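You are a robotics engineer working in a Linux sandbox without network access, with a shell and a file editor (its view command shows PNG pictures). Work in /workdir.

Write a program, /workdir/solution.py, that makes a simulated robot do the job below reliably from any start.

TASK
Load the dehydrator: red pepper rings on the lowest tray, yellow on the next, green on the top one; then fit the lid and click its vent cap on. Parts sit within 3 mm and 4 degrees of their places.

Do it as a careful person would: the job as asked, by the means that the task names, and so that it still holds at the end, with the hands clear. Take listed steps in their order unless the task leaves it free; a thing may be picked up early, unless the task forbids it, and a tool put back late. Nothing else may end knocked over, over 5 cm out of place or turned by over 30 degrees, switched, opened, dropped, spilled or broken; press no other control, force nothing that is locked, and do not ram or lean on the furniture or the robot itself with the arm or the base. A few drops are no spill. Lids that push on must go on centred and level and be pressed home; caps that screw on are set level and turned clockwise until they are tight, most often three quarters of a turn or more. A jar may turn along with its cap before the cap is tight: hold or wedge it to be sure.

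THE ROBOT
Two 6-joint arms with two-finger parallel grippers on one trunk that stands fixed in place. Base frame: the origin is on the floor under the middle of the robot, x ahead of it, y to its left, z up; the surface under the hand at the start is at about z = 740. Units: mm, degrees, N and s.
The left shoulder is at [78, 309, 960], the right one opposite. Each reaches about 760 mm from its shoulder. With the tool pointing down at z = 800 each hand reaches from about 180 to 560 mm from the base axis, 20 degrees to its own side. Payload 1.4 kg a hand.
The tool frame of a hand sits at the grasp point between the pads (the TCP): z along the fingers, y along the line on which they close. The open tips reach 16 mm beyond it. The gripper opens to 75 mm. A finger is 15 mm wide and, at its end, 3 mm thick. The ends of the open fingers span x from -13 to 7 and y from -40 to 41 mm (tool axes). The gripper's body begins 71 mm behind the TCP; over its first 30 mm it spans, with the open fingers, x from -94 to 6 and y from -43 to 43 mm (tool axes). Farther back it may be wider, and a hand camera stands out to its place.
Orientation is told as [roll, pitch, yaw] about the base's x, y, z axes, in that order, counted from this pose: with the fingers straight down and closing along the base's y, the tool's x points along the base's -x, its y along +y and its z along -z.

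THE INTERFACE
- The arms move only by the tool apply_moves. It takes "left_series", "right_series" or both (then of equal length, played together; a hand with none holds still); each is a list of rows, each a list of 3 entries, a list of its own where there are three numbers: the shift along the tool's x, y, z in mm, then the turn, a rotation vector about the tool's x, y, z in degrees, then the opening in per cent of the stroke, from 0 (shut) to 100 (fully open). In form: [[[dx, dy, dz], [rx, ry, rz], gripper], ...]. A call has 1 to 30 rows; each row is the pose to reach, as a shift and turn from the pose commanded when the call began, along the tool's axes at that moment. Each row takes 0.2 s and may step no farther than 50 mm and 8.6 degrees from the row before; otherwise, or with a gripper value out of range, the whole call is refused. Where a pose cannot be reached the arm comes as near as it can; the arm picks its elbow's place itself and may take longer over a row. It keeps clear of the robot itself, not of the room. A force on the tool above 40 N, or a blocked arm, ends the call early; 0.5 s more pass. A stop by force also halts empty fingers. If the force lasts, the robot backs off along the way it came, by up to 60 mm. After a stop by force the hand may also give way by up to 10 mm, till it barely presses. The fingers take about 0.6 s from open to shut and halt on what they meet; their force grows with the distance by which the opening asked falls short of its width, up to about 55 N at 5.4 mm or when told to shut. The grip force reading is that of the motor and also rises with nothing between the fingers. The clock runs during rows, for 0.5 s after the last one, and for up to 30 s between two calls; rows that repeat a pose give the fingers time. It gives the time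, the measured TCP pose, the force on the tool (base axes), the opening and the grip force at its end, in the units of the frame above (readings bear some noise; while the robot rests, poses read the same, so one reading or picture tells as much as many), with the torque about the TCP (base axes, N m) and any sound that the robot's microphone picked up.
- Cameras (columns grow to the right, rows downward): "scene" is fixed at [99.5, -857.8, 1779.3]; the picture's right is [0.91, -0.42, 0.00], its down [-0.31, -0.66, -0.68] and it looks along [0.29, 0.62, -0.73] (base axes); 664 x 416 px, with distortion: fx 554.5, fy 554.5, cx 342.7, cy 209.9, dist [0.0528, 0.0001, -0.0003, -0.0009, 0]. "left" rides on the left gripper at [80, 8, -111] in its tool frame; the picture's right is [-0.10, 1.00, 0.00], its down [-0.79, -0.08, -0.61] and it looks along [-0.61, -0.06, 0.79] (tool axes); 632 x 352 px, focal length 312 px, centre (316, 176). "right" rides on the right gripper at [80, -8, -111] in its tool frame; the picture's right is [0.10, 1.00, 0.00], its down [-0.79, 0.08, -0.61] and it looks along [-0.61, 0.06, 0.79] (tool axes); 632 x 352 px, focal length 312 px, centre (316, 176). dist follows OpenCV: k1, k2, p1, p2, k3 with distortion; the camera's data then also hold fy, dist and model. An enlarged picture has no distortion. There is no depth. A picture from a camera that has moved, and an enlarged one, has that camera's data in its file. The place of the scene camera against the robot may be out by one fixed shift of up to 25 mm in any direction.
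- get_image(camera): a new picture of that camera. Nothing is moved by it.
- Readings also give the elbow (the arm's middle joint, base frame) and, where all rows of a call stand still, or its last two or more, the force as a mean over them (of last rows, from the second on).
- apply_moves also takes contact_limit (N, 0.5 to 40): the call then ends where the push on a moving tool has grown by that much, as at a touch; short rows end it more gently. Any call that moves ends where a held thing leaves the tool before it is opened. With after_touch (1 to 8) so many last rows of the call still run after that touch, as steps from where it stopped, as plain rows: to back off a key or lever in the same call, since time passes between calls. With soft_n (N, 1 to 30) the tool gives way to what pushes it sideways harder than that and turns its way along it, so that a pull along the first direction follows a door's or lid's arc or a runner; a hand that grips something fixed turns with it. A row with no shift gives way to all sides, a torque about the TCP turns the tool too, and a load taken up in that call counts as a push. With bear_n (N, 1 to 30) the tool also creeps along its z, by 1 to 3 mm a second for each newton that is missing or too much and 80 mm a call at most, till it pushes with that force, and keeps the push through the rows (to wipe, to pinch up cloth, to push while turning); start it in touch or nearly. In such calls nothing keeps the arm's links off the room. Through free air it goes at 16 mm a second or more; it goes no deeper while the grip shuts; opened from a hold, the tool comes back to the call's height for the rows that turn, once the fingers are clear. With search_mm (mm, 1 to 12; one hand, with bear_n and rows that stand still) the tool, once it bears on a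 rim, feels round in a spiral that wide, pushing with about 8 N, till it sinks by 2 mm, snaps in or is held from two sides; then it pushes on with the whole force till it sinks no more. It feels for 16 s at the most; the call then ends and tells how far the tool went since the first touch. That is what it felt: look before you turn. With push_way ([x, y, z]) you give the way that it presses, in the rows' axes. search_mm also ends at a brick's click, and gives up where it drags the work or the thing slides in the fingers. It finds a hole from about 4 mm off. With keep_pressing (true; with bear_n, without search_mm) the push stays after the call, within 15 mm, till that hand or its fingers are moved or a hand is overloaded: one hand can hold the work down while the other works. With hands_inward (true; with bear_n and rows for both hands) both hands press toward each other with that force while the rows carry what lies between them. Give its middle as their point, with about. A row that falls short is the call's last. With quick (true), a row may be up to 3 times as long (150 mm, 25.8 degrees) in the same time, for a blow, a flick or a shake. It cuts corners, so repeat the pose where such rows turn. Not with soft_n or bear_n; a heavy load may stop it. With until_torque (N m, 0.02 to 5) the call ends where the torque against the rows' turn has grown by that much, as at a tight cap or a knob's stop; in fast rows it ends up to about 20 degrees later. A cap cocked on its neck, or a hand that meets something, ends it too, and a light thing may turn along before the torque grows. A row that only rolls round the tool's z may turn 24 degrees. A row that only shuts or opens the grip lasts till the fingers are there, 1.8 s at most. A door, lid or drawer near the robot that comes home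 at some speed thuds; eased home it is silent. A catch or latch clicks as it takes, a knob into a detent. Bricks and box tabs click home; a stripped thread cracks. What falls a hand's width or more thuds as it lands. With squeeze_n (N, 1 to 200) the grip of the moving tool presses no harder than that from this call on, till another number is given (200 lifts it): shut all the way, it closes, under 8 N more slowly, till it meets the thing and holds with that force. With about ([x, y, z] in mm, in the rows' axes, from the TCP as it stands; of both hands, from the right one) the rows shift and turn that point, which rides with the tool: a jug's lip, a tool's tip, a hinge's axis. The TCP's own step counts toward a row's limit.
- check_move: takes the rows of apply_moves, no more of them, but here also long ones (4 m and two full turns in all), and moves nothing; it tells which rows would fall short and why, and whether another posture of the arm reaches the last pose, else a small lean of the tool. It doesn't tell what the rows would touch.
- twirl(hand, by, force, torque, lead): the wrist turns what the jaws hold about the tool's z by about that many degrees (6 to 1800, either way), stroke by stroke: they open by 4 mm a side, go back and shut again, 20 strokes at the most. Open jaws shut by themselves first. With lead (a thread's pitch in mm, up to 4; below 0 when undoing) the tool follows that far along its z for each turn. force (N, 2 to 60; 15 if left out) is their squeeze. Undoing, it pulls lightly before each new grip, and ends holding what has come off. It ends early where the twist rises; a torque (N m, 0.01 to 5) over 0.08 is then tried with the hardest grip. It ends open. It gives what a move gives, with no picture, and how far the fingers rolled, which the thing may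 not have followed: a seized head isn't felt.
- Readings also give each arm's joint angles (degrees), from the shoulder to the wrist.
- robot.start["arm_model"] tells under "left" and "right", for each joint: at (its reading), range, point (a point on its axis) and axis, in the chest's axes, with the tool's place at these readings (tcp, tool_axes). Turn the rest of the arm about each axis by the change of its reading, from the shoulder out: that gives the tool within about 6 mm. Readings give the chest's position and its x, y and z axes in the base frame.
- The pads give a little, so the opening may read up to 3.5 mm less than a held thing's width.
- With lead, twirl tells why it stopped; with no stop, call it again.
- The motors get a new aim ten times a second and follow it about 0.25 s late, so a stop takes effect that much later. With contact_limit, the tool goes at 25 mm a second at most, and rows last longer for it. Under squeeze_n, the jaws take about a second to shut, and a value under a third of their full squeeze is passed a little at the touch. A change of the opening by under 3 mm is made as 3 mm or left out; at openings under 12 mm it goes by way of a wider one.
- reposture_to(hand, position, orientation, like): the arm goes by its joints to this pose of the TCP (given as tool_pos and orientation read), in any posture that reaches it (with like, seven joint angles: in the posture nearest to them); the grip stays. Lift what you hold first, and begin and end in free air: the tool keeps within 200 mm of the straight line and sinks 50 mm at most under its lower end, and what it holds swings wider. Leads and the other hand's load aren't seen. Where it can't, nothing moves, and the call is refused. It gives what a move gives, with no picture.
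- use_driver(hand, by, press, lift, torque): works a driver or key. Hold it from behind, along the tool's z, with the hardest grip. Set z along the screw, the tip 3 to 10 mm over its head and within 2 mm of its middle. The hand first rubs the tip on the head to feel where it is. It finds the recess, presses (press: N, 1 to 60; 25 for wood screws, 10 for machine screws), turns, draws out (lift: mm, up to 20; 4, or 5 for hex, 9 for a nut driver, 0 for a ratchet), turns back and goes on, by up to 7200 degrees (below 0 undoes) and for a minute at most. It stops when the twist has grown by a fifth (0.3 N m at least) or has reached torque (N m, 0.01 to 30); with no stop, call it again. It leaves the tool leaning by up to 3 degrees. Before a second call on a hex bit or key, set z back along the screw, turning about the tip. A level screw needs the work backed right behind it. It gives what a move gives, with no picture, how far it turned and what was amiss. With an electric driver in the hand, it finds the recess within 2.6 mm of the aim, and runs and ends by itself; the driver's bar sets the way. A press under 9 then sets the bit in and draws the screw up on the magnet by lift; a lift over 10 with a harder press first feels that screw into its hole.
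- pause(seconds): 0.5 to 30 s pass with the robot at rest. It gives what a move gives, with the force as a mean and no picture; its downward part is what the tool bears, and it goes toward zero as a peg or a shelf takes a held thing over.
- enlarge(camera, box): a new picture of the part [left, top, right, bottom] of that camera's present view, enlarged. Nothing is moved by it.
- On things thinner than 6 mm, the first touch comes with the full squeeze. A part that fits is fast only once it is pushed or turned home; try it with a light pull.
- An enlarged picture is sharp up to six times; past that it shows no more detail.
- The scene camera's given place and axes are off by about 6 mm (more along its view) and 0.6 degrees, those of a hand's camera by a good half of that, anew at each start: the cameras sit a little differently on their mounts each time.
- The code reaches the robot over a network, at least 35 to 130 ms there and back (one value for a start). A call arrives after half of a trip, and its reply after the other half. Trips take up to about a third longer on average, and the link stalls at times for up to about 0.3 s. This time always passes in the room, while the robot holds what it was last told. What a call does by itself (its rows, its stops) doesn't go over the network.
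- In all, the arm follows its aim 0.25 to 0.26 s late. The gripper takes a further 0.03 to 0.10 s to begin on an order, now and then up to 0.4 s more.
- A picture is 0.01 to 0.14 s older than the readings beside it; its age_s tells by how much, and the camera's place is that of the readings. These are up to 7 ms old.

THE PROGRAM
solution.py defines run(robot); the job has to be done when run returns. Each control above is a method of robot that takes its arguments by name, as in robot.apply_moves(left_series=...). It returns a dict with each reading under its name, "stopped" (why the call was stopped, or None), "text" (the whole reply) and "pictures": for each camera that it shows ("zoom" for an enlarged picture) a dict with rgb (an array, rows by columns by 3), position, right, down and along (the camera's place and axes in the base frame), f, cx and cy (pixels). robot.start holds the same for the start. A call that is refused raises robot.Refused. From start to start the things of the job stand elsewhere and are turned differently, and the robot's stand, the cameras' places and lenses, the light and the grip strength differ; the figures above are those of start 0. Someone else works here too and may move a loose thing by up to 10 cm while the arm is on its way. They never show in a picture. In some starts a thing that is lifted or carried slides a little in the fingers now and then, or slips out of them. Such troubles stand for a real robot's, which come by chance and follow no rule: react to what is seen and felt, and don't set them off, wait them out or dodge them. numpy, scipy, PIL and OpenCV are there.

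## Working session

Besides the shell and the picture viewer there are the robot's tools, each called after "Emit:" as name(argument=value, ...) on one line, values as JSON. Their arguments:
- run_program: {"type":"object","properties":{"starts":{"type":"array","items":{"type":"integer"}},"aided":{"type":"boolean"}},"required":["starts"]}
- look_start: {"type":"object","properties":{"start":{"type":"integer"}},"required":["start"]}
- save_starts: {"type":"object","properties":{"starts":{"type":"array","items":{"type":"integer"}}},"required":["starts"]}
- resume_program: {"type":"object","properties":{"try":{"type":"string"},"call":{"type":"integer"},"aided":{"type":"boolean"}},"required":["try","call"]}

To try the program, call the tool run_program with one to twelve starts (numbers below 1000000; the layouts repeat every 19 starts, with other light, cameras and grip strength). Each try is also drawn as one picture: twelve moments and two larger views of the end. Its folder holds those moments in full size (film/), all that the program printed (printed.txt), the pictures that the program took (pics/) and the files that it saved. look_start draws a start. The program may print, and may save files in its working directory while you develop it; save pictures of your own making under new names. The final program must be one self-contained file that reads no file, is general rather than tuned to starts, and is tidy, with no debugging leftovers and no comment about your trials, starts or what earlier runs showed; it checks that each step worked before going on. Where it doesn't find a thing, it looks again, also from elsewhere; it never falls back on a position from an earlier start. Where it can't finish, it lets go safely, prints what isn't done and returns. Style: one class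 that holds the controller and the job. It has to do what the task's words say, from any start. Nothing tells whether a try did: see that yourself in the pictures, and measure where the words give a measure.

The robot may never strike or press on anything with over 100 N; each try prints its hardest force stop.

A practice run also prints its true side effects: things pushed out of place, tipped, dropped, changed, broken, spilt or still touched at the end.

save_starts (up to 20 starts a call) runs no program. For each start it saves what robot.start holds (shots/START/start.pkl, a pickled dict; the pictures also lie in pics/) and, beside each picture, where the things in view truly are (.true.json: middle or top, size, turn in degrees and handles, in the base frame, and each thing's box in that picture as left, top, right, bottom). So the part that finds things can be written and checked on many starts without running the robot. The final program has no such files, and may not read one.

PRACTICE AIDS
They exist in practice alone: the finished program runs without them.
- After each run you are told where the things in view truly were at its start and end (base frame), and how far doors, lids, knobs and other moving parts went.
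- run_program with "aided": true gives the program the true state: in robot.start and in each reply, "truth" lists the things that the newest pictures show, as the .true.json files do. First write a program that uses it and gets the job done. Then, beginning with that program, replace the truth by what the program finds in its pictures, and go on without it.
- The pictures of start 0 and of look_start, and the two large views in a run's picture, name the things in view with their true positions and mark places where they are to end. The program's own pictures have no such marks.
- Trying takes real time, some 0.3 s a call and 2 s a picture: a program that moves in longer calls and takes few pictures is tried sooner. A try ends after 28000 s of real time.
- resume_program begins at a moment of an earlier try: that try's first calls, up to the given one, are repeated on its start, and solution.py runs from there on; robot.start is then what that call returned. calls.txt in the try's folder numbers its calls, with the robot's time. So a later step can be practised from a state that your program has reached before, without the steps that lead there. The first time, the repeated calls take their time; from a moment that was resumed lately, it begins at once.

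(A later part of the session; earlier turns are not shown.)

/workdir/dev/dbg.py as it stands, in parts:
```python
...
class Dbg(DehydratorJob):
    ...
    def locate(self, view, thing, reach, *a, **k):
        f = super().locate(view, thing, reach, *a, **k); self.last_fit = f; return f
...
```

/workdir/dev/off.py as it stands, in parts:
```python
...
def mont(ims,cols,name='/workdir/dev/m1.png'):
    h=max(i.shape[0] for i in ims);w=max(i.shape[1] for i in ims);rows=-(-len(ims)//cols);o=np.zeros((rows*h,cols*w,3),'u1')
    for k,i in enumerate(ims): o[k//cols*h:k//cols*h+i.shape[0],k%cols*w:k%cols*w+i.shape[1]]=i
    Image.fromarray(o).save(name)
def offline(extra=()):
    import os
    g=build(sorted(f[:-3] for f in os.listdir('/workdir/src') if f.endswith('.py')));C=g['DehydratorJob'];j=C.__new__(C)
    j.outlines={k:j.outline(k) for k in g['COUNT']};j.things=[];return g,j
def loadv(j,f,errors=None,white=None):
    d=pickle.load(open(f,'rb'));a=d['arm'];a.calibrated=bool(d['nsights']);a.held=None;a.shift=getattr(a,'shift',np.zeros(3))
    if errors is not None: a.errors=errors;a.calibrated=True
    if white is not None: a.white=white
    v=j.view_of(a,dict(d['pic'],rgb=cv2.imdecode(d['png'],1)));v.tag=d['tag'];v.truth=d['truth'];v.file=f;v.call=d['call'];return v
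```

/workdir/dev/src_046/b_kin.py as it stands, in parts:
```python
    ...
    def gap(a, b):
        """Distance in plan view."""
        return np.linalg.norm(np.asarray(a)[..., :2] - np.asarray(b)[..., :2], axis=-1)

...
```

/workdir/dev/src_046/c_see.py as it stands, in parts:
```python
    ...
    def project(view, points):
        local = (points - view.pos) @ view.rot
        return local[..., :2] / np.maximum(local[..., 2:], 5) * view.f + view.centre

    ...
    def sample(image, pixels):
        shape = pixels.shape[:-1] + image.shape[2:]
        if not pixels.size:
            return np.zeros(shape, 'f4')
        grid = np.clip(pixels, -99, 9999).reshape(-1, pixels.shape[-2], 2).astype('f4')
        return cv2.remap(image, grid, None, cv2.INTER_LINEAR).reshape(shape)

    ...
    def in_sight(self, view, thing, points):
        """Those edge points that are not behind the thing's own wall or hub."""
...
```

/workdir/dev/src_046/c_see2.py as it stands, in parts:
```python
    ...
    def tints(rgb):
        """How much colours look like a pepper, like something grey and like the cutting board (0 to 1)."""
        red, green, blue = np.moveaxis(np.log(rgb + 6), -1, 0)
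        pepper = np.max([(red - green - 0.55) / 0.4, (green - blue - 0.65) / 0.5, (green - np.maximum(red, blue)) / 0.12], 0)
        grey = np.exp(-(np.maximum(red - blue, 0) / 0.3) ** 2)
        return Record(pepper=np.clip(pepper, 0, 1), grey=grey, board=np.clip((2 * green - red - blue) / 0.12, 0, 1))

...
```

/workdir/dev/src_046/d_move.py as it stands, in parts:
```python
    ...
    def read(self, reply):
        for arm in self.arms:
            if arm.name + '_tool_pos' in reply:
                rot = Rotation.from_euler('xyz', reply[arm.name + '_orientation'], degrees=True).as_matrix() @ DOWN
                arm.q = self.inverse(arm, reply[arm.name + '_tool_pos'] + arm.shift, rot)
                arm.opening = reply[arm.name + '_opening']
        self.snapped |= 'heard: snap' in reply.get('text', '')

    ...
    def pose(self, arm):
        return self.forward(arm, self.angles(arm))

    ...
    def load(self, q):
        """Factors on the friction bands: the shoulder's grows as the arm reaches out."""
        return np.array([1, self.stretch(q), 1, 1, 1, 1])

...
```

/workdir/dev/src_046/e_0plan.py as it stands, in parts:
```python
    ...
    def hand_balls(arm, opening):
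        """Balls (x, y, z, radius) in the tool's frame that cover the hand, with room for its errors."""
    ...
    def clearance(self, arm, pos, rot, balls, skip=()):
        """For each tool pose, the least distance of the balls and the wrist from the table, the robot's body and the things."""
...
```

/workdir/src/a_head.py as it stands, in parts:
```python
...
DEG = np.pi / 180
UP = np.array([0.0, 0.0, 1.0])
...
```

```bash
cd /workdir; sed -n '45,157p' dev/tmp_149.txt | cut -c1-130
```

```text
239:>check_part 407 tray
241:>measure_drift 409
244:<drift tray [-0.22  0.71] [0. 1.]
246:>add_rings 415 yellow
249:<check_rings empty 4
251:>take 419 left yellow [ 390.4 -191.8  770.8] yaw 25.8 lean 0.9 cost 5.9 tilt 30
258:>guide 431 left yellow [532.6 295.4 841.9] yaw 91.0 lean 0.0 
273:>in_place 446 yellow [531.4 297.2 844.1] yaw 90.5 lean 0.2 yellow [533.  297.1 841.9] yaw -179.0 lean 0.0 
276:<check_rings empty 3
278:>take 452 left yellow [608.7  76.9 756.3] yaw 4.2 lean 0.7 cost 6.5 tilt 30
284:  !! STOPPED 462 apply_moves stopped in row 8 (left hand): the held thing left the tool; the commanded pose is now the measure
285:  !! TEXT 462 apply_moves ["left joints allow a turn about the tool's z of: [130.0, -110.0]", 'heard: thud', 'stopped in row 8
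287:>set_aside 464 left
292:<check_rings empty 3
293:>relay 469 yellow [645.  156.4 755. ] yaw 47.1 lean 0.9
295:>drag 471 yellow [646.3 157.6 755.5] yaw -43.4 lean 0.6 cost 12.0 tilt 25
301:>take 490 left yellow [616.3 108.1 755.4] yaw 35.5 lean 0.6 cost 8.0 tilt 30
308:>guide 504 left yellow [534.3 217.5 841.4] yaw 1.0 lean 0.0 
324:>in_place 519 yellow [533.2 218.2 837.3] yaw -0.5 lean 1.6 yellow [533.9 216.9 841.9] yaw -179.0 lean 0.0 
327:<in_place FAILED
328:<check_rings empty 3
329:>take 523 left yellow [533.8 220.6 842.2] yaw -0.5 lean 0.0 cost 4.1 tilt 10
336:>guide 537 left yellow [534.5 219.3 842.2] yaw 1.0 lean 0.0 
352:>in_place 550 yellow [533.3 219.  837.2] yaw -0.8 lean 1.5 yellow [534.  216.4 841.7] yaw -179.0 lean 0.0 
355:<in_place FAILED
356:<check_rings empty 3
357:>take 554 left yellow [533.4 221.3 842.2] yaw -0.8 lean 0.0 cost 4.1 tilt 10
364:>guide 565 left yellow [534.1 218.8 842.2] yaw 1.0 lean 0.0 
381:>in_place 580 yellow [528.8 220.  844.6] yaw -3.2 lean 0.8 yellow [533.8 217.3 841.4] yaw -179.0 lean 0.0 
384:<in_place FAILED
385:<check_rings empty 3
386:>take 584 left yellow [529.7 221.9 842.2] yaw -3.2 lean 0.0 cost 4.1 tilt 10
393:>guide 595 left yellow [534.7 219.2 842.2] yaw 1.0 lean 0.0 
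415:>in_place 613 yellow [534.3 218.  836.1] yaw 0.2 lean 0.8 yellow [533.6 216.5 841.6] yaw -179.0 lean 0.0 
418:<in_place FAILED
419:<check_rings empty 3
420:>take 617 left yellow [534.7 220.9 842. ] yaw 0.2 lean 0.0 cost 4.1 tilt 10
427:>guide 629 left yellow [534.  219.4 842. ] yaw 1.0 lean 0.0 
446:>in_place 646 yellow [533.5 218.1 836.9] yaw 1.2 lean 1.1 yellow [533.6 216.5 841.3] yaw -179.0 lean 0.0 
449:<in_place FAILED
450:<check_rings empty 3
451:>take 650 left yellow [533.7 221.1 842.2] yaw 1.2 lean 0.0 cost 4.0 tilt 10
458:>guide 661 left yellow [533.8 219.5 842.2] yaw 1.0 lean 0.0 
478:>in_place 686 yellow [533.2 218.2 837.1] yaw 0.7 lean 1.5 yellow [533.4 216.4 841.6] yaw -179.0 lean 0.0 
481:<in_place FAILED
482:<check_rings empty 3
483:>take 690 left yellow [533.7 220.2 842.2] yaw 0.7 lean 0.0 cost 4.0 tilt 10
490:>guide 701 left yellow [533.8 218.3 842.2] yaw 1.0 lean 0.0 
507:>in_place 715 yellow [534.7 218.1 836.2] yaw 0.7 lean 0.9 yellow [533.5 216.5 841.6] yaw -179.0 lean 0.0 
510:<in_place FAILED
511:<check_rings empty 3
512:>take 719 left yellow [534.9 220.5 842.3] yaw 0.7 lean 0.0 cost 4.1 tilt 10
519:>guide 730 left yellow [533.7 218.9 842.3] yaw 1.0 lean 0.0 
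537:>in_place 747 yellow [533.  217.3 836.9] yaw 1.1 lean 1.4 yellow [532.9 216.1 841.6] yaw -179.0 lean 0.0 
540:<in_place FAILED
541:<check_rings empty 3
542:>take 751 left yellow [533.6 220.1 842.3] yaw 1.1 lean 0.0 cost 4.0 tilt 10
549:>guide 765 left yellow [533.4 218.9 842.3] yaw 1.0 lean 0.0 
566:>in_place 781 yellow [533.7 219.4 836.4] yaw 1.0 lean 0.9 yellow [533.1 216.9 841.6] yaw -179.0 lean 0.0 
569:<in_place FAILED
570:<check_rings empty 3
571:>take 785 left yellow [534.2 222.2 842.2] yaw 1.0 lean 0.0 cost 4.1 tilt 10
578:>guide 799 left yellow [533.6 219.7 842.2] yaw 1.0 lean 0.0 
598:>in_place 814 yellow [529.1 220.2 842.9] yaw 0.2 lean 0.7 yellow [533.3 217.1 841.7] yaw -179.0 lean 0.0 
601:<in_place FAILED
602:<check_rings empty 3
603:>take 818 left yellow [529.4 221.6 842.3] yaw 0.2 lean 0.0 cost 4.1 tilt 10
610:>guide 829 left yellow [533.6 218.6 842.3] yaw 1.0 lean 0.0 
630:>in_place 851 yellow [532.1 218.1 837.3] yaw 2.7 lean 1.9 yellow [532.8 216.6 841.3] yaw -179.0 lean 0.0 
633:<in_place FAILED
634:<check_rings empty 3
635:>take 855 left yellow [533.  219.6 842.1] yaw 2.7 lean 0.0 cost 4.0 tilt 10
642:>guide 868 left yellow [533.7 218.1 842.1] yaw 1.0 lean 0.0 
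662:>in_place 890 yellow [531.7 218.4 836.4] yaw 0.1 lean 1.3 yellow [532.8 216.4 841.4] yaw -179.0 lean 0.0 
665:<in_place FAILED
666:<check_rings empty 3
667:>take 894 left yellow [532.1 220.  842.3] yaw 0.1 lean 0.0 cost 4.1 tilt 10
674:>guide 908 left yellow [533.3 218.  842.3] yaw 1.0 lean 0.0 
691:>in_place 923 yellow [533.5 217.7 836.1] yaw 0.4 lean 0.8 yellow [533.  216.2 841.6] yaw -179.0 lean 0.0 
694:<in_place FAILED
695:<check_rings empty 3
696:>take 927 left yellow [533.6 220.  842.2] yaw 0.4 lean 0.0 cost 4.1 tilt 10
703:>guide 941 left yellow [533.1 218.6 842.2] yaw 1.0 lean 0.0 
719:>in_place 958 yellow [532.9 219.1 837.4] yaw 0.9 lean 1.4 yellow [532.7 217.1 841.4] yaw -179.0 lean 0.0 
722:<in_place FAILED
723:<check_rings empty 3
724:>take 962 left yellow [533.5 220.5 842.2] yaw 0.9 lean 0.0 cost 4.0 tilt 10
731:>guide 972 left yellow [533.2 218.5 842.2] yaw 1.0 lean 0.0 
747:>in_place 989 yellow [532.5 218.7 835.9] yaw 0.2 lean 0.5 yellow [532.6 216.  841.6] yaw -179.0 lean 0.0 
750:<in_place FAILED
751:<check_rings empty 3
752:>take 993 left yellow [532.8 220.  842. ] yaw 0.2 lean 0.0 cost 4.1 tilt 10
759:>guide 1007 left yellow [533.  217.3 842. ] yaw 1.0 lean 0.0 
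780:>in_place 1029 yellow [535.8 219.3 836.1] yaw 1.1 lean 0.6 yellow [534.  217.9 841.9] yaw -179.0 lean 0.0 
783:<in_place FAILED
784:<check_rings empty 3
785:>take 1033 left yellow [535.9 220.8 842.1] yaw 1.1 lean 0.0 cost 4.0 tilt 10
792:>guide 1047 left yellow [534.1 219.4 842.1] yaw 1.0 lean 0.0 
807:>in_place 1060 yellow [532.9 219.8 838.1] yaw 0.6 lean 2.1 yellow [533.6 217.2 841.5] yaw -179.0 lean 0.0 
810:<in_place FAILED
811:<check_rings empty 3
812:>take 1064 left yellow [532.9 220.6 842.3] yaw 0.6 lean 0.0 cost 4.0 tilt 10
819:>guide 1078 left yellow [533.6 218.  842.3] yaw 1.0 lean 0.0 
836:>in_place 1093 yellow [533.1 220.  836.9] yaw -0.4 lean 1.4 yellow [533.8 217.  841.6] yaw -179.0 lean 0.0 
839:<in_place FAILED
840:<check_rings empty 3
841:>take 1097 left yellow [533.  221.5 842.4] yaw -0.4 lean 0.0 cost 4.1 tilt 10
848:>guide 1107 left yellow [533.7 218.5 842.4] yaw 1.0 lean 0.0 
866:>in_place 1122 yellow [533.3 219.  837.8] yaw 1.1 lean 1.4 yellow [533.5 217.3 841.5] yaw -179.0 lean 0.0 
869:<in_place FAILED
870:<check_rings empty 3
871:>take 1126 left yellow [533.8 220.9 842.3] yaw 1.1 lean 0.0 cost 4.0 tilt 10
878:>guide 1140 left yellow [534.  219.2 842.3] yaw 1.0 lean 0.0 
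```

```bash
cd /workdir; sed -n '539,600p' runs/047_start145/log.txt | cut -c1-190; echo ======149; sed -n '301,356p' runs/047_start149/log.txt | cut -c1-170; cat dev/mont.py; cat dev/off.py
```

```text
<check_rings empty 3
>inspect 659 left green [499.5  95.9 757.5] yaw -26.8 lean 17.2
>take 661 left green [500.9  97.7 758.3] yaw -37.7 lean 15.3 cost 6.8 tilt 15
   refit v294 green [496.2  95.9 764.3] yaw -37.4 lean 15.4 d [-4.7 -1.8  5.9] m 0.73 s 1.00  | true [502. 105. 763.] 54.0 16
   refit v295 green [497.4  98.5 764.3] yaw -37.1 lean 15.4 d [1.2 2.6 0. ] m 0.76 s 1.00  | true [502. 105. 763.] 54.0 16
   settle 0 moves [-0.1 -0.4 -0. ] [-0.2 -0.6 -0.1]
   grip 667 0 -> 51.9 6.7
   refit v296 green [493.5  97.4 801.2] yaw -38.3 lean 19.3 d [-1.3 -2.3 -1.8] m 0.66 s 0.79  | true [499. 105. 802.] 54.0 15
   refit v297 green [418.5 225.2 909.8] yaw 178.8 lean 3.9 d [-0.  -0.2  1.5] m 0.61 s 0.79  | true [422. 230. 910.] -90.0 3
>guide 673 left green [419.4 223.5 869.1] yaw 179.0 lean 0.0 
   refit v298 tray [460.5 262.5 883.4] yaw -20.3 lean 0.1 d [1.4 0.8 0.1] m 0.93 s 0.48  | true [463. 268. 883.] -20.0 0
   refit v299 green [418.6 224.7 911.4] yaw 178.3 lean 4.8 d [ 0.1 -0.5  1.6] m 0.56 s 0.79  | true [422. 230. 910.] -90.0 3
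   refit v299 green [418.6 224.7 911.2] yaw 178.2 lean 4.7 d [ 0.2 -0.9  3.1] m 0.58 s 0.79  | true [422. 230. 910.] -90.0 3
   refit v300 tray [460.3 260.9 883.5] yaw -20.9 lean 0.1 d [-0.1 -1.6  0.2] m 0.86 s 0.46  | true [463. 268. 883.] -20.0 0
   refit v301 green [420.3 223.8 881.6] yaw 179.0 lean 0.7 d [ 0.  -0.1  0.6] m 0.50 s 0.80  | true [423. 231. 880.] -89.0 2
   refit v301 green [420.3 223.8 881.5] yaw 179.0 lean 0.6 d [ 0.3 -0.6  2.3] m 0.52 s 0.79  | true [423. 231. 880.] -89.0 2
   refit v302 tray [460.9 261.  883.5] yaw -20.9 lean 0.1 d [ 0.6  0.1 -0.1] m 0.85 s 0.44  | true [464. 268. 883.] -20.0 0
   refit v303 green [419.3 221.6 872.9] yaw 179.0 lean 0.4 d [ 0.  -0.1  0.1] m 0.55 s 0.79  | true [422. 229. 871.] -89.0 3
   refit v303 green [419.3 221.6 872.8] yaw 179.0 lean 0.4 d [ 0.2 -0.6  1.8] m 0.55 s 0.80  | true [422. 229. 871.] -89.0 3
   settle 3 moves [-0.6 -0.3 -0.2] [0.7 0.  0.1]
   refit v304 tray [462.2 261.5 883. ] yaw -21.0 lean 0.1 d [ 1.3  0.6 -0.4] m 0.86 s 0.44  | true [465. 268. 883.] -20.0 0
   refit v305 green [420.6 222.7 871.9] yaw 179.0 lean 0.6 d [-0.   0.1 -0.3] m 0.56 s 0.80  | true [423. 230. 871.] -89.0 3
   refit v305 green [420.6 222.7 871.9] yaw 179.0 lean 0.7 d [ 0.2 -0.5  1.4] m 0.57 s 0.80  | true [423. 230. 871.] -89.0 3
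   settle 3 moves [-1.8 -0.5 -0.5] [ 0.9  0.1 -0. ]
   refit v306 tray [462.5 261.5 882.8] yaw -21.0 lean 0.1 d [ 0.3  0.  -0.2] m 0.85 s 0.44  | true [465. 269. 883.] -20.0 0
   refit v307 green [420.8 222.9 871.5] yaw 178.7 lean 0.9 d [ 0.  -0.1  0.1] m 0.54 s 0.80  | true [424. 230. 871.] -89.0 3
   refit v307 green [420.8 223.  871.4] yaw 178.8 lean 0.9 d [ 0.2 -0.6  1.7] m 0.54 s 0.80  | true [424. 230. 871.] -89.0 3
   settle 3 moves [-1.5 -0.3 -0.1] [ 1.   0.1 -0.1]
   grip 695 63.9 -> 61.9 0.0
>check_rings 696 green
   refit v308 tray [462.5 261.5 882.8] yaw -21.0 lean 0.0 d [-0.4 -6.5  0.6] m 0.19 s 0.65 FAIL | true [465. 269. 856.] -50.0 0
   refit v308 tray [462.5 261.5 882.8] yaw -21.0 lean 0.0 d [ 8.5  1.8 -0.7] m 0.19 s 0.67 FAIL | true [465. 269. 856.] -50.0 0
   refit v309 tray [462.5 261.5 882.8] yaw -21.0 lean 0.0 d [ 2.5 -2.   0.1] m 0.24 s 0.66 FAIL | true [465. 269. 856.] -50.0 0
   refit v309 tray [462.5 261.5 882.8] yaw -21.0 lean 0.0 d [-5.6 -9.5 -0.4] m 0.19 s 0.68 FAIL | true [465. 269. 856.] -50.0 0
   refit v310 tray [462.5 261.5 882.8] yaw -21.0 lean 0.0 d [ 2.3 -3.8 -0.1] m 0.17 s 0.69 FAIL | true [465. 269. 856.] -50.0 0
   refit v310 tray [462.5 261.5 882.8] yaw -21.0 lean 0.0 d [-3.7 -9.7  0.9] m 0.21 s 0.71 FAIL | true [465. 269. 856.] -50.0 0
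END 705 1347.4 150.561900963
======149
>take 490 left yellow [616.3 108.1 755.4] yaw 35.5 lean 0.6 cost 8.0 tilt 30
   refit v212 yellow [620.2 105.1 755.1] yaw 35.4 lean 0.6 d [ 3.9 -3.  -0.2] m 0.83 s 1.00  | true [600. 113. 756.] -145.0 180
   refit v213 yellow [621.4 110.2 755.6] yaw 35.5 lean 0.3 d [1.3 5.1 0.5] m 0.82 s 1.00  | true [600. 113. 756.] -145.0 180
   settle 4 moves [-1.5  0.4  1.2] [-0.7  0.4 -0.1]
   grip 500 0 -> 53.5 8.0
   refit v214 yellow [621.  111.1 790.2] yaw 35.3 lean 0.2 d [ 1.5  0.1 -1.1] m 0.75 s 0.85  | true [598. 116. 792.] -145.0 179
   refit v215 yellow [533.5 218.3 881.2] yaw 0.4 lean 0.4 d [-1.   0.6  0.6] m 0.76 s 0.84  | true [513. 224. 883.] -179.0 179
>guide 504 left yellow [534.3 217.5 841.4] yaw 1.0 lean 0.0 
   refit v216 tray [496.2 258.  856.6] yaw -59.9 lean 0.1 d [1.6 1.9 1.2] m 0.91 s 0.31  | true [480. 261. 856.] -60.0 0
   refit v217 yellow [533.6 218.3 881.2] yaw 1.6 lean 0.3 d [ 0.1 -0.1 -0. ] m 0.72 s 0.75  | true [513. 224. 883.] -179.0 179
   refit v218 tray [495.8 255.5 856.4] yaw -60.1 lean 0.1 d [-0.4 -2.4 -0.2] m 0.86 s 0.30  | true [480. 261. 856.] -60.0 0
   refit v219 yellow [537.  220.9 854.9] yaw 1.7 lean 0.5 d [0.  0.1 0. ] m 0.73 s 0.75  | true [517. 229. 857.] -179.0 179
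   refit v220 tray [496.3 255.8 856.5] yaw -60.1 lean 0.3 d [0.6 0.3 0. ] m 0.86 s 0.28  | true [480. 261. 856.] -60.0 0
   refit v221 yellow [536.7 218.  845.4] yaw 0.5 lean 0.1 d [-0.4  0.2  0.2] m 0.71 s 0.74  | true [516. 226. 847.] 180.0 180
   settle 1 moves [ 0.6  0.3 -0.1] [-0.2  0.2  0.1]
   refit v222 tray [496.7 256.1 856.4] yaw -60.3 lean 0.2 d [ 0.3  0.2 -0.1] m 0.87 s 0.27  | true [480. 261. 856.] -60.0 0
   refit v223 yellow [536.6 217.5 845.3] yaw 0.9 lean 0.2 d [-0. -0. -0.] m 0.71 s 0.74  | true [516. 225. 847.] -179.0 179
   settle 0 moves [ 0.3 -0.   0. ] [-0.1  0.1 -0.1]
   grip 516 65.5 -> 65.3 0.0
>check_rings 517 yellow
   refit v224 tray [494.2 255.5 856. ] yaw -60.0 lean 0.2 d [-2.5 -0.6 -0.4] m 0.91 s 0.67  | true [480. 261. 856.] -60.0 0
   refit v224 yellow [532.6 294.4 841.9] yaw 90.0 lean 0.4 d [ 0.1 -0.1  0. ] m 0.86 s 0.72  | true [518. 300. 842.] 90.0 0
   refit v224 yellow [533.3 221.1 844.9] yaw 1.1 lean 0.1 d [-0.8  4.2 -0. ] m 0.42 s 1.00  | true [516. 225. 842.] -179.0 180
>in_place 519 yellow [533.2 218.2 837.3] yaw -0.5 lean 1.6 yellow [533.9 216.9 841.9] yaw -179.0 lean 0.0 
   refit v225 tray [494.8 257.9 856.3] yaw -59.7 lean 0.2 d [0.6 2.4 0.3] m 0.95 s 0.32  | true [480. 261. 856.] -60.0 0
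   refit v226 yellow [533.8 220.6 842.2] yaw -0.5 lean 0.0 d [-2.5  1.3 -0. ] m 0.24 s 0.96 FAIL | true [516. 225. 842.] -179.0 180
<in_place FAILED
<check_rings empty 3
>take 523 left yellow [533.8 220.6 842.2] yaw -0.5 lean 0.0 cost 4.1 tilt 10
   refit v227 yellow [533.1 219.5 838.7] yaw 0.0 lean 0.7 d [-0.7 -1.1 -3.5] m 0.77 s 1.00  | true [516. 225. 842.] -179.0 180
   refit v228 yellow [532.8 217.  838.5] yaw -0.3 lean 0.8 d [-0.4 -2.5 -0.2] m 0.68 s 1.00  | true [516. 225. 842.] -179.0 180
   settle 4 moves [0.3 0.3 1.9] [ 0.  -0.6  0.1]
   grip 533 0 -> 53.7 9.5
   refit v229 yellow [534.2 216.7 876.2] yaw 0.2 lean 1.4 d [ 1.4 -0.4 -1.6] m 0.77 s 0.84  | true [516. 225. 881.] -179.0 180
   refit v230 yellow [535.7 217.3 886.6] yaw 0.2 lean 1.3 d [ 0.2 -0.2 -0.4] m 0.73 s 0.84  | true [518. 226. 892.] -179.0 180
>guide 537 left yellow [534.5 219.3 842.2] yaw 1.0 lean 0.0 
   refit v231 tray [494.2 255.8 855.9] yaw -59.5 lean 0.1 d [-0.6 -2.1 -0.4] m 0.90 s 0.32  | true [480. 261. 856.] -60.0 0
   refit v232 yellow [535.4 217.6 887. ] yaw 0.8 lean 1.4 d [-0.3  0.3  0.4] m 0.58 s 0.80  | true [518. 226. 892.] -179.0 180
   refit v232 yellow [535.4 217.6 887. ] yaw 0.9 lean 1.4 d [-1.2  1.2  1.7] m 0.57 s 0.80  | true [518. 226. 892.] -179.0 180
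   refit v233 tray [495.1 256.9 856.3] yaw -59.7 lean 0.3 d [0.9 1.1 0.4] m 0.88 s 0.30  | true [480. 261. 856.] -60.0 0
   refit v234 yellow [533.3 218.1 849.9] yaw 1.3 lean 0.4 d [-0.1  0.1  0.2] m 0.60 s 0.80  | true [515. 226. 854.] -179.0 178
   settle 2 moves [-0.6 -0.1 -0.2] [ 0.3  0.4 -0.3]
   refit v235 tray [494.6 256.7 855.6] yaw -59.5 lean 0.2 d [-0.5 -0.2 -0.6] m 0.88 s 0.30  | true [480. 261. 856.] -60.0 0
   refit v236 yellow [534.  218.4 845.2] yaw 0.8 lean 0.6 d [-0.2  0.2  0.2] m 0.56 s 0.80  | true [516. 226. 850.] -180.0 178
   refit v236 yellow [534.1 218.3 845.1] yaw 0.8 lean 0.5 d [-0.9  0.9  1.4] m 0.61 s 0.80  | true [516. 226. 850.] -180.0 178
   settle 0 moves [-0.3  0.2  0.7] [ 0.5  0.4 -0.2]
   grip 547 65.7 -> 65.6 0.0
>check_rings 548 yellow
   refit v237 tray [494.4 255.  855.8] yaw -60.1 lean 0.1 d [-0.3 -1.7  0.1] m 0.91 s 0.66  | true [480. 261. 856.] -60.0 0
   refit v237 yellow [532.8 294.  841.7] yaw 90.0 lean 0.5 d [0.  0.1 0. ] m 0.83 s 0.70  | true [518. 300. 842.] 90.0 0
   refit v237 yellow [533.7 216.7 845.3] yaw 0.8 lean 0.6 d [-1.2  1.9  0. ] m 0.33 s 1.00 FAIL | true [516. 226. 842.] -180.0 180
>in_place 550 yellow [533.3 219.  837.2] yaw -0.8 lean 1.5 yellow [534.  216.4 841.7] yaw -179.0 lean 0.0 
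   refit v238 tray [494.5 257.3 856.3] yaw -59.9 lean 0.1 d [0.1 2.3 0.5] m 0.93 s 0.33  | true [480. 261. 856.] -60.0 0
   refit v239 yellow [533.4 221.3 842.2] yaw -0.8 lean 0.0 d [-2.6  1.2 -0. ] m 0.25 s 0.96 FAIL | true [516. 226. 842.] -180.0 180
<in_place FAILED
<check_rings empty 3
import sys
from PIL import Image, ImageDraw
def mont(files,out,cols=3,scale=1.0):
    ims=[Image.open(f).convert('RGB') for f in files]
    w=int(max(i.width for i in ims)*scale);h=int(max(i.height for i in ims)*scale)
    rows=(len(ims)+cols-1)//cols
    M=Image.new('RGB',(w*cols,h*rows))
    for k,i in enumerate(ims):
        i=i.resize((int(i.width*scale),int(i.height*scale)),Image.LANCZOS)
        ImageDraw.Draw(i).text((3,3),files[k][-32:],fill=(255,255,0))
        M.paste(i,((k%cols)*w,(k//cols)*h))
    M.save(out)
if __name__=='__main__':
    mont(sys.argv[4:],sys.argv[1],int(sys.argv[2]),float(sys.argv[3]))
import sys,pickle,glob,json,time,numpy as np
from PIL import Image
np.set_printoptions(precision=2,suppress=True,linewidth=170)
def build(names):
    g={};exec(compile(''.join(open(f'/workdir/src/{n}.py').read() for n in names),'core','exec'),g);return g
import cv2
def draw(j,v,things,sc=1,crop=None):
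    im=cv2.resize(np.clip(255*(np.maximum(v.rgb,0)/255)**.7,0,255).astype('u1'),None,fx=sc,fy=sc,interpolation=cv2.INTER_CUBIC)
    m=cv2.resize(v.free,None,fx=sc,fy=sc)<.5;im[m,2]=np.minimum(im[m,2].astype(int)+50,255)
    for t in things:
        if t is None: continue
        if isinstance(t,np.ndarray): cv2.circle(im,tuple(((j.project(v,t)+.5)*sc).astype(int)),3,(255,0,255),-1);continue
        S=j.in_sight(v,t,j.outlines[t.kind])
        for p in j.project(v,t.pos+S[:,:3]@t.rot.T): cv2.circle(im,tuple(np.round((p+.5)*sc-.5).astype(int)),0,(0,255,255),-1)
        p=j.project(v,t.pos)*sc;cv2.putText(im,'%s %.2f %.2f'%(t.kind[0],getattr(t,'match',0),getattr(t,'shown',0)),(int(p[0])-20,int(p[1])),0,.35,(255,255,255))
    return im
def mont(ims,cols,name='/workdir/dev/m1.png'):
    h=max(i.shape[0] for i in ims);w=max(i.shape[1] for i in ims);rows=-(-len(ims)//cols);o=np.zeros((rows*h,cols*w,3),'u1')
    for k,i in enumerate(ims): o[k//cols*h:k//cols*h+i.shape[0],k%cols*w:k%cols*w+i.shape[1]]=i
    Image.fromarray(o).save(name)
def offline(extra=()):
    import os
    g=build(sorted(f[:-3] for f in os.listdir('/workdir/src') if f.endswith('.py')));C=g['DehydratorJob'];j=C.__new__(C)
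    j.outlines={k:j.outline(k) for k in g['COUNT']};j.things=[];return g,j
def loadv(j,f,errors=None,white=None):
    d=pickle.load(open(f,'rb'));a=d['arm'];a.calibrated=bool(d['nsights']);a.held=None;a.shift=getattr(a,'shift',np.zeros(3))
    if errors is not None: a.errors=errors;a.calibrated=True
    if white is not None: a.white=white
    v=j.view_of(a,dict(d['pic'],rgb=cv2.imdecode(d['png'],1)));v.tag=d['tag'];v.truth=d['truth'];v.file=f;v.call=d['call'];return v
```

```bash
cd /workdir/dev; cat > t20.py <<'E'
from off import *
g,j=offline()
ims=[]
for s,ns in ((136,(198,199,201)),(145,(302,306,307)),(145,(308,309,310)),(149,(213,226,223))):
    for n in ns:
        v=loadv(j,f'/workdir/runs/047_start{s}/v{n:03d}.pkl');im=np.clip(255*(np.maximum(v.rgb,0)/255)**.7,0,255).astype('u1');im=cv2.resize(im,(560,312));cv2.putText(im,f'{s} v{n} {v.tag}',(3,14),0,.5,(255,255,0));ims.append(im)
mont(ims,3)
E
python3 t20.py
```

```text
(no output)
```

View /workdir/dev/m1.png

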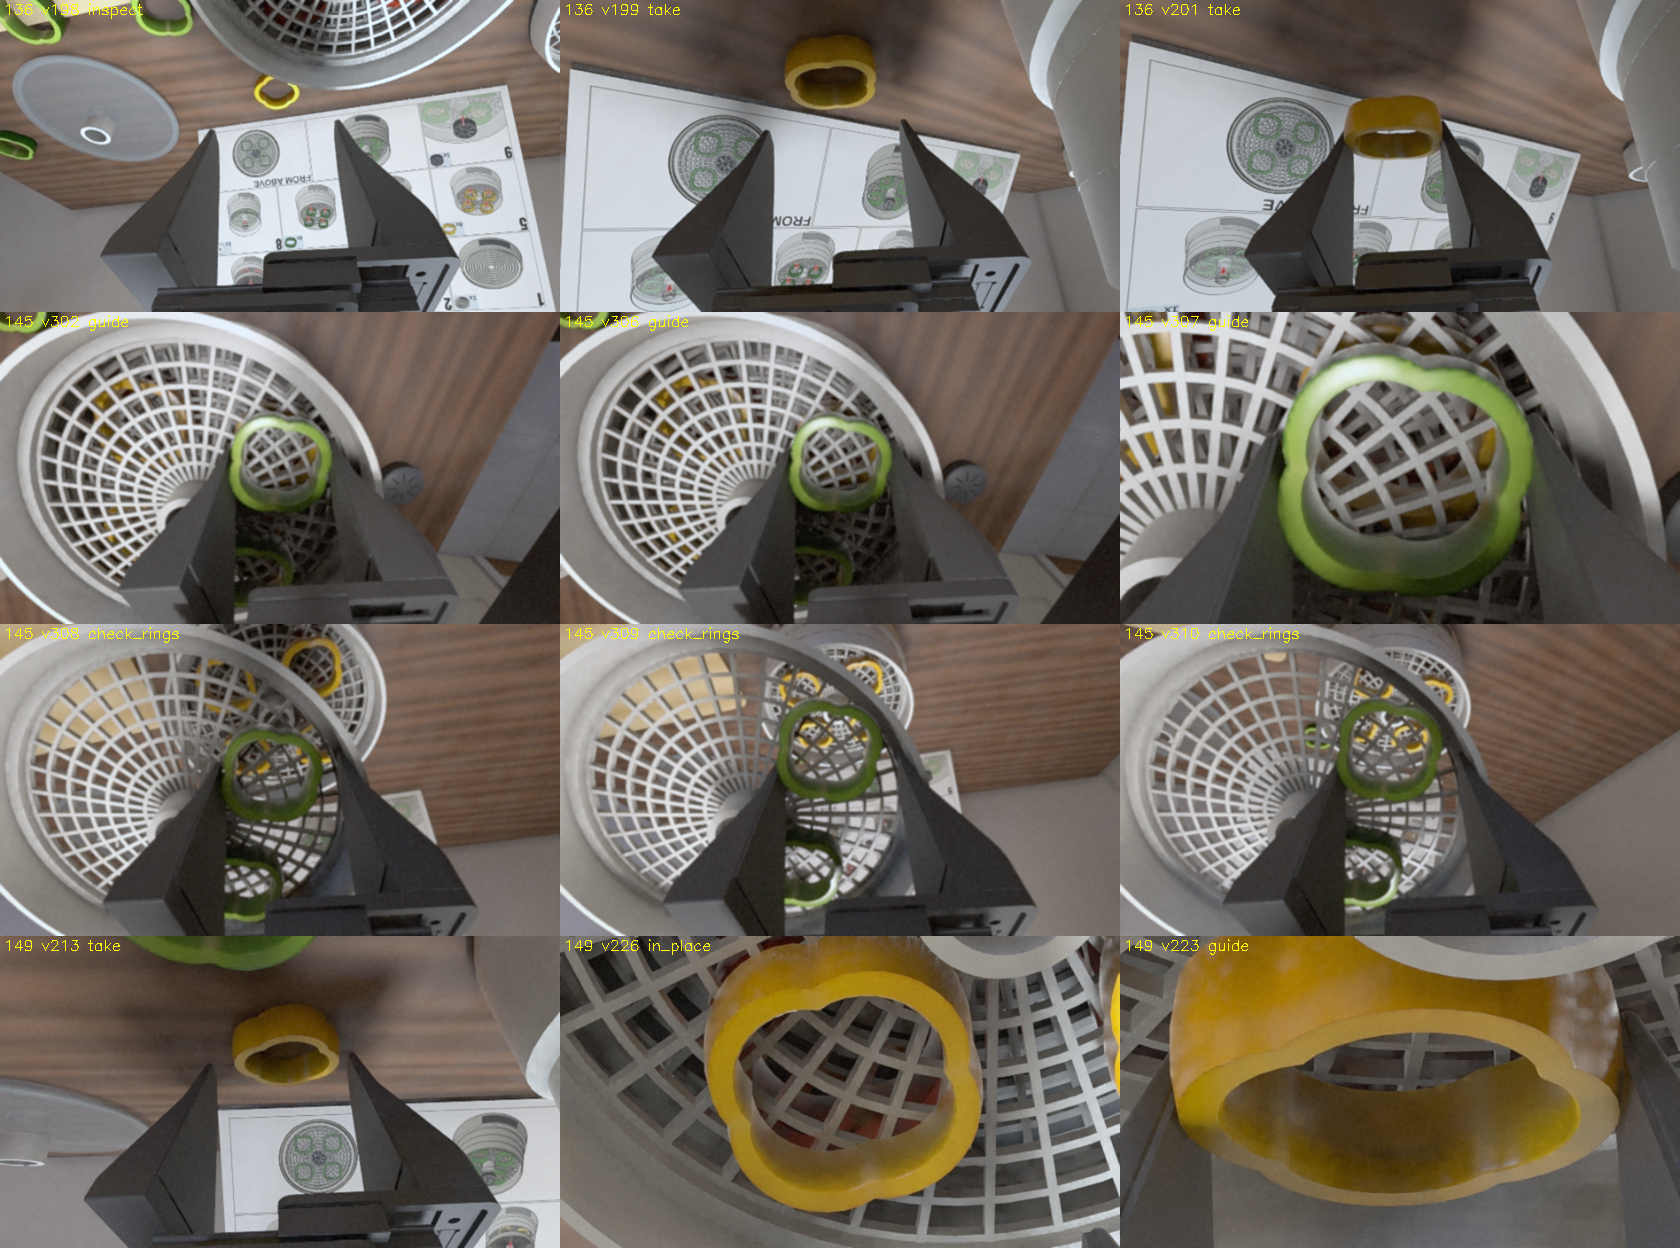

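```bash
cd /workdir/dev; cat > t21.py <<'E'
# colour ratios of rings in inspect / take / check pictures against their true colour
from off import *
import sys
g,j=offline();R=g['Record'];COL=g['COLOURS'];UP=g['UP']
rows=[]
for run in sys.argv[2:]:
  for D in sorted(glob.glob(f'/workdir/runs/{run}*')):
    fs=sorted(glob.glob(D+'/v*.pkl'));P=[pickle.load(open(f,'rb')) for f in fs]
    for f,d,nx in zip(fs,P,P[1:]):
        if d['tag'] not in ('inspect','survey','check_rings') or not nx['stack']: continue
        v=loadv(j,f);raw=cv2.imdecode(d['png'],1).astype('f4')
        tr=[t for t in d['truth'] or [] if 'ring' in t['name']]
        for t in nx['things']:
            if t.kind not in COL or not tr: continue
            px=j.project(v,t.pos)
            if not(20<px[0]<612 and 20<px[1]<332) or np.linalg.norm(t.pos-v.pos)>520: continue
            if t.placed and t.pos[2]<nx['stack'][-1].pos[2]-25: continue
            q=min(tr,key=lambda x:j.gap(np.array(x['centre']),t.pos))
            if j.gap(np.array(q['centre']),t.pos)>32: continue
            r=j.locate(v,t,7,(3,3*g['DEG']))
            if r.match<0.45 or r.shown<.5: continue
            top,foot=j.outlines[r.kind].reshape(2,144,-1);best,share=None,1-r.match
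            for pts in ((top[:72,:3]+top[72:,:3])/2,j.in_sight(v,r,foot)[:,:3]+7*UP):
                pix=j.project(v,r.pos+pts@r.rot.T);ok=j.sample(v.free,pix)>.99
                c=j.sample(v.rgb,pix)[ok];pep=j.tints(c).pepper>.4
                if len(c)>=15 and pep.mean()>share: best,share=c[pep],pep.mean()
            if best is not None: rows.append((q['name'].split()[0],best,v.arm.white,f))
pickle.dump(rows,open(sys.argv[1],'wb'));print(len(rows))
E
(timeout 280 python3 t21.py col1.pkl 047 &  timeout 280 python3 t21.py col2.pkl 045; wait)
cat > t22.py <<'E'
import pickle,numpy as np
np.set_printoptions(precision=2,suppress=True,linewidth=170)
rows=sum((pickle.load(open(f,'rb')) for f in ('col1.pkl','col2.pkl')),[])
def old(c,w):
    b=np.maximum(c+1-c[:,2:]/2,1);return np.median(b[:,1]/b[:,0])
for name,fn in (('old',old),):
  for col in ('red','yellow','green'):
    r=sorted((fn(c,w),f[-21:],np.median(c/w,0),w) for k,c,w,f in rows if k==col)
    print(name,col,len(r),np.percentile([x[0] for x in r],[0,.5,2,10,50,90,98,99.5,100]))
    for x in r[:3]+r[-5:]: print('    %.2f'%x[0],*x[1:])
E
python3 t22.py
```

```text
1124
1252
old red 760 [0.1  0.15 0.21 0.26 0.29 1.3  1.37 1.39 1.43]
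    0.10 045_start127/v033.pkl [72.39  8.45  2.69] [0.94 0.99 1.08]
    0.11 047_start146/v032.pkl [87.12  9.31  3.09] [0.91 0.99 1.12]
    0.12 045_start128/v034.pkl [57.38  5.82  1.78] [0.91 0.98 1.14]
    1.39 045_start127/v310.pkl [69.69 84.38 32.46] [0.94 0.99 1.08]
    1.40 045_start127/v340.pkl [ 96.79 117.01  40.72] [0.94 0.99 1.08]
    1.40 045_start124/v309.pkl [77.53 94.1  30.71] [0.91 1.   1.11]
    1.42 045_start127/v340.pkl [ 80.59 102.9   34.76] [0.94 0.99 1.08]
    1.43 045_start127/v326.pkl [79.06 98.4  34.44] [0.94 0.99 1.08]
old yellow 605 [0.5  0.53 0.55 0.59 0.75 1.3  1.37 1.4  1.4 ]
    0.50 045_start131/v036.pkl [65.11 28.98  0.23] [0.9  1.   1.12]
    0.52 047_start148/v038.pkl [66.31 33.25  1.02] [0.92 1.   1.1 ]
    0.53 045_start131/v033.pkl [71.68 32.29  0.4 ] [0.9  1.   1.12]
    1.40 045_start127/v292.pkl [69.13 84.68 28.68] [0.94 0.99 1.08]
    1.40 045_start127/v278.pkl [73.95 91.47 31.43] [0.94 0.99 1.08]
    1.40 045_start127/v310.pkl [72.56 90.4  31.39] [0.94 0.99 1.08]
    1.40 045_start127/v265.pkl [65.39 81.71 25.46] [0.94 0.99 1.08]
    1.40 045_start127/v326.pkl [59.05 75.42 24.05] [0.94 0.99 1.08]
old green 1011 [1.18 1.21 1.23 1.25 1.32 1.4  1.43 1.45 2.16]
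    1.18 045_start128/v096.pkl [156.85 167.79  60.09] [0.91 0.98 1.14]
    1.20 047_start147/v108.pkl [189.95 211.39  85.18] [0.95 0.99 1.06]
    1.20 045_start125/v034.pkl [189.36 209.28  87.72] [0.94 0.98 1.1 ]
    1.46 045_start127/v186.pkl [62.98 79.46 28.45] [0.94 0.99 1.08]
    1.52 047_start136/v282.pkl [44.23 55.03 13.77] [0.9  1.   1.12]
    1.54 047_start147/v258.pkl [27.96 32.37  7.24] [0.95 0.99 1.06]
    1.70 045_start132/v171.pkl [30.99 43.81  9.35] [0.9  0.98 1.16]
    2.16 045_start128/v222.pkl [11.56 23.67  3.02] [0.91 0.98 1.14]
```

```bash
cd /workdir/dev; cat > t23.py <<'E'
# finger room at the moment a ring is let go on a tray
from off import *
import re
g,j=offline();DEG=g['DEG'];rows=[]
for D in sorted(glob.glob('/workdir/runs/04[57]*')):
    fs=sorted(glob.glob(D+'/v*.pkl'));P=[pickle.load(open(f,'rb')) for f in fs]
    grips={int(m[1]):(float(m[2]),float(m[3])) for m in re.finditer(r'grip (\d+) ([\d.]+) -> ([\d.]+)',open(D+'/log.txt').read())}
    for f,d,nx in zip(fs,P,P[1:]):
        a=d['arm']
        if d['tag']=='guide' and nx['tag']=='check_rings' and a.held and a.held.kind in g['COLOURS']:
            j.things,j.stack,j.board,j.base,j.left,j.card_foot=d['things'],d['stack'],d['board'],d['stack'][0],a,2000
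            pos,rot=j.pose(a);n=min(k for k in grips if k>d['call'])
            room=[j.clearance(a,pos[None]+dz*g['UP'],rot[None],j.hand_balls(a,a.opening+o))[0] for o,dz in ((4,1),(12,1))]
            rows.append((*room,grips[n][0]-grips[n][1],np.arccos(-rot[2,2])/DEG,np.arcsin(rot[2,1])/DEG,np.arcsin(rot[2,0])/DEG,f[-21:]))
r=np.array([x[:6] for x in rows]);print(len(r));print(np.percentile(r,[0,1,5,25,50,75,95,99,100],axis=0))
for x in sorted(rows,key=lambda x:x[1])[:14]: print(np.array(x[:6]),x[6])
print()
for x in sorted(rows,key=lambda x:-x[2])[:6]: print(np.array(x[:6]),x[6])
E
python3 t23.py
```

```text
277
[[ -3.31  -3.55  -0.3    0.16  -5.41 -39.69]
 [  1.43   0.04  -0.3    0.3   -3.64 -35.54]
 [  2.57   1.67  -0.2    0.6   -1.41 -34.14]
 [  4.55   3.04   0.     4.14  -0.53 -10.94]
 [  6.15   5.53   0.     5.66  -0.06  -5.44]
 [  7.74   7.14   0.1   14.38   0.37   0.16]
 [ 10.39  10.09   0.2   34.21   1.3    5.5 ]
 [ 11.62  11.2    0.2   35.55   3.5   13.84]
 [ 12.77  12.36   2.    39.69   5.18  20.04]]
[-3.31 -3.55  2.   12.91  2.02 12.74] 047_start145/v307.pkl
[  1.1   -2.19   0.1   10.14  -0.74 -10.11] 045_start125/v090.pkl
[ 1.3  -1.92  0.1   4.79 -0.27 -4.79] 047_start138/v122.pkl
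[ 1.64  0.66  0.1   6.21 -5.41  3.04] 045_start131/v077.pkl
[ 3.41  0.8   0.1   4.67  0.52 -4.65] 045_start126/v189.pkl
[ 1.46  1.03  0.2   1.25 -1.23  0.26] 045_start124/v083.pkl
[  4.04   1.28  -0.1   30.49   0.27 -30.49] 045_start130/v112.pkl
[  2.45   1.39   0.1   24.9   -0.47 -24.89] 045_start126/v101.pkl
[ 4.56  1.42  0.1   9.96 -0.75 -9.93] 045_start131/v214.pkl
[  4.74   1.46  -0.1   25.12   0.56 -25.11] 045_start130/v272.pkl
[ 2.67  1.47 -0.1   1.65 -1.63 -0.24] 047_start145/v081.pkl
[ 1.5   1.48  0.    0.8  -0.31 -0.73] 045_start129/v076.pkl
[ 4.07  1.63  0.2   5.31 -1.51 -5.09] 045_start130/v062.pkl
[ 4.66  1.67  0.    5.33  0.52 -5.3 ] 045_start127/v198.pkl

[-3.31 -3.55  2.   12.91  2.02 12.74] 047_start145/v307.pkl
[5.6  5.53 0.3  5.21 0.89 5.13] 047_start144/v193.pkl
[ 1.46  1.03  0.2   1.25 -1.23  0.26] 045_start124/v083.pkl
[ 5.23  1.88  0.2   5.39 -0.14 -5.39] 045_start124/v102.pkl
[  7.94   7.92   0.2   24.77   0.37 -24.77] 045_start124/v177.pkl
[  5.55   2.17   0.2   35.12   0.22 -35.12] 045_start124/v195.pkl
```

```bash
cd /workdir/dev; cat > t22.py <<'E'
import pickle,numpy as np
np.set_printoptions(precision=2,suppress=True,linewidth=170)
rows=sum((pickle.load(open(f,'rb')) for f in ('col1.pkl','col2.pkl')),[])
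def old(c,w):
    b=np.maximum(c+1-c[:,2:]/2,1);return np.median(b[:,1]/b[:,0])
def new(c,w):
    clipped=(c/w)[:,0]>240
    b=np.maximum(c+1-c[:,2:]/2,1);return np.median(np.where(clipped,np.minimum(b[:,1]/b[:,0],.9),b[:,1]/b[:,0]))
tag={}
for name,fn in (('old',old),('new',new)):
  r=[(fn(c,w),k,f[-21:],np.median(c/w,0),w,((c/w)[:,0]>240).mean()) for k,c,w,f in rows]
  print(name,np.histogram([x[0] for x in r],np.arange(.3,1.31,.05))[0])
  for x in sorted(r,key=lambda x:x[0]):
    if .88<x[0]<1.2 and name=='old' or .92<x[0]<1.19 or .38<x[0]<.52 and name=='old': print('    %.2f'%x[0],*x[1:])
print('greens brightest red',sorted(round(float(np.percentile((c/w)[:,0],50))) for k,c,w,f in rows if k=='green')[-8:])
E
python3 t22.py
```

```text
old [ 52   1   0   0  14  65  75   3 216 236  53   8   4   0   1   2   3   1  85 358]
    0.50 yellow 045_start131/v036.pkl [65.11 28.98  0.23] [0.9  1.   1.12] 0.0
    0.89 red 045_start133/v286.pkl [253.96 211.23  60.54] [0.91 0.98 1.13] 1.0
    0.90 yellow 047_start149/v036.pkl [250.31 221.22  60.09] [0.96 0.99 1.06] 1.0
    0.91 red 047_start149/v207.pkl [253.37 223.1   47.01] [0.95 0.99 1.07] 1.0
    0.92 yellow 047_start147/v147.pkl [254.61 226.17  59.52] [0.95 0.99 1.06] 1.0
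    0.94 yellow 047_start149/v059.pkl [254.7  232.78  49.11] [0.96 0.99 1.06] 1.0
    1.01 yellow 047_start136/v198.pkl [251.12 221.78  63.98] [0.9  1.   1.12] 0.95
    1.08 yellow 047_start136/v107.pkl [247.18 232.38 100.62] [0.9  1.   1.12] 0.9629629629629629
    1.09 yellow 047_start136/v123.pkl [244.1  231.76  99.4 ] [0.9  1.   1.12] 0.7333333333333333
    1.11 yellow 047_start136/v091.pkl [244.24 236.55 100.72] [0.9  1.   1.12] 0.8709677419354839
    1.11 yellow 047_start136/v063.pkl [245.29 237.32  95.49] [0.9  1.   1.12] 0.8055555555555556
    1.12 yellow 047_start136/v078.pkl [245.71 238.37  97.84] [0.9  1.   1.12] 0.851063829787234
    1.18 green 045_start128/v096.pkl [156.85 167.79  60.09] [0.91 0.98 1.14] 0.0
new [ 52   1   0   0  14  65  75   3 216 236  53  18   0   0   0   0   0   1  85 358]
    1.18 green 045_start128/v096.pkl [156.85 167.79  60.09] [0.91 0.98 1.14] 0.0
greens brightest red [218, 218, 218, 220, 223, 225, 226, 226]
```

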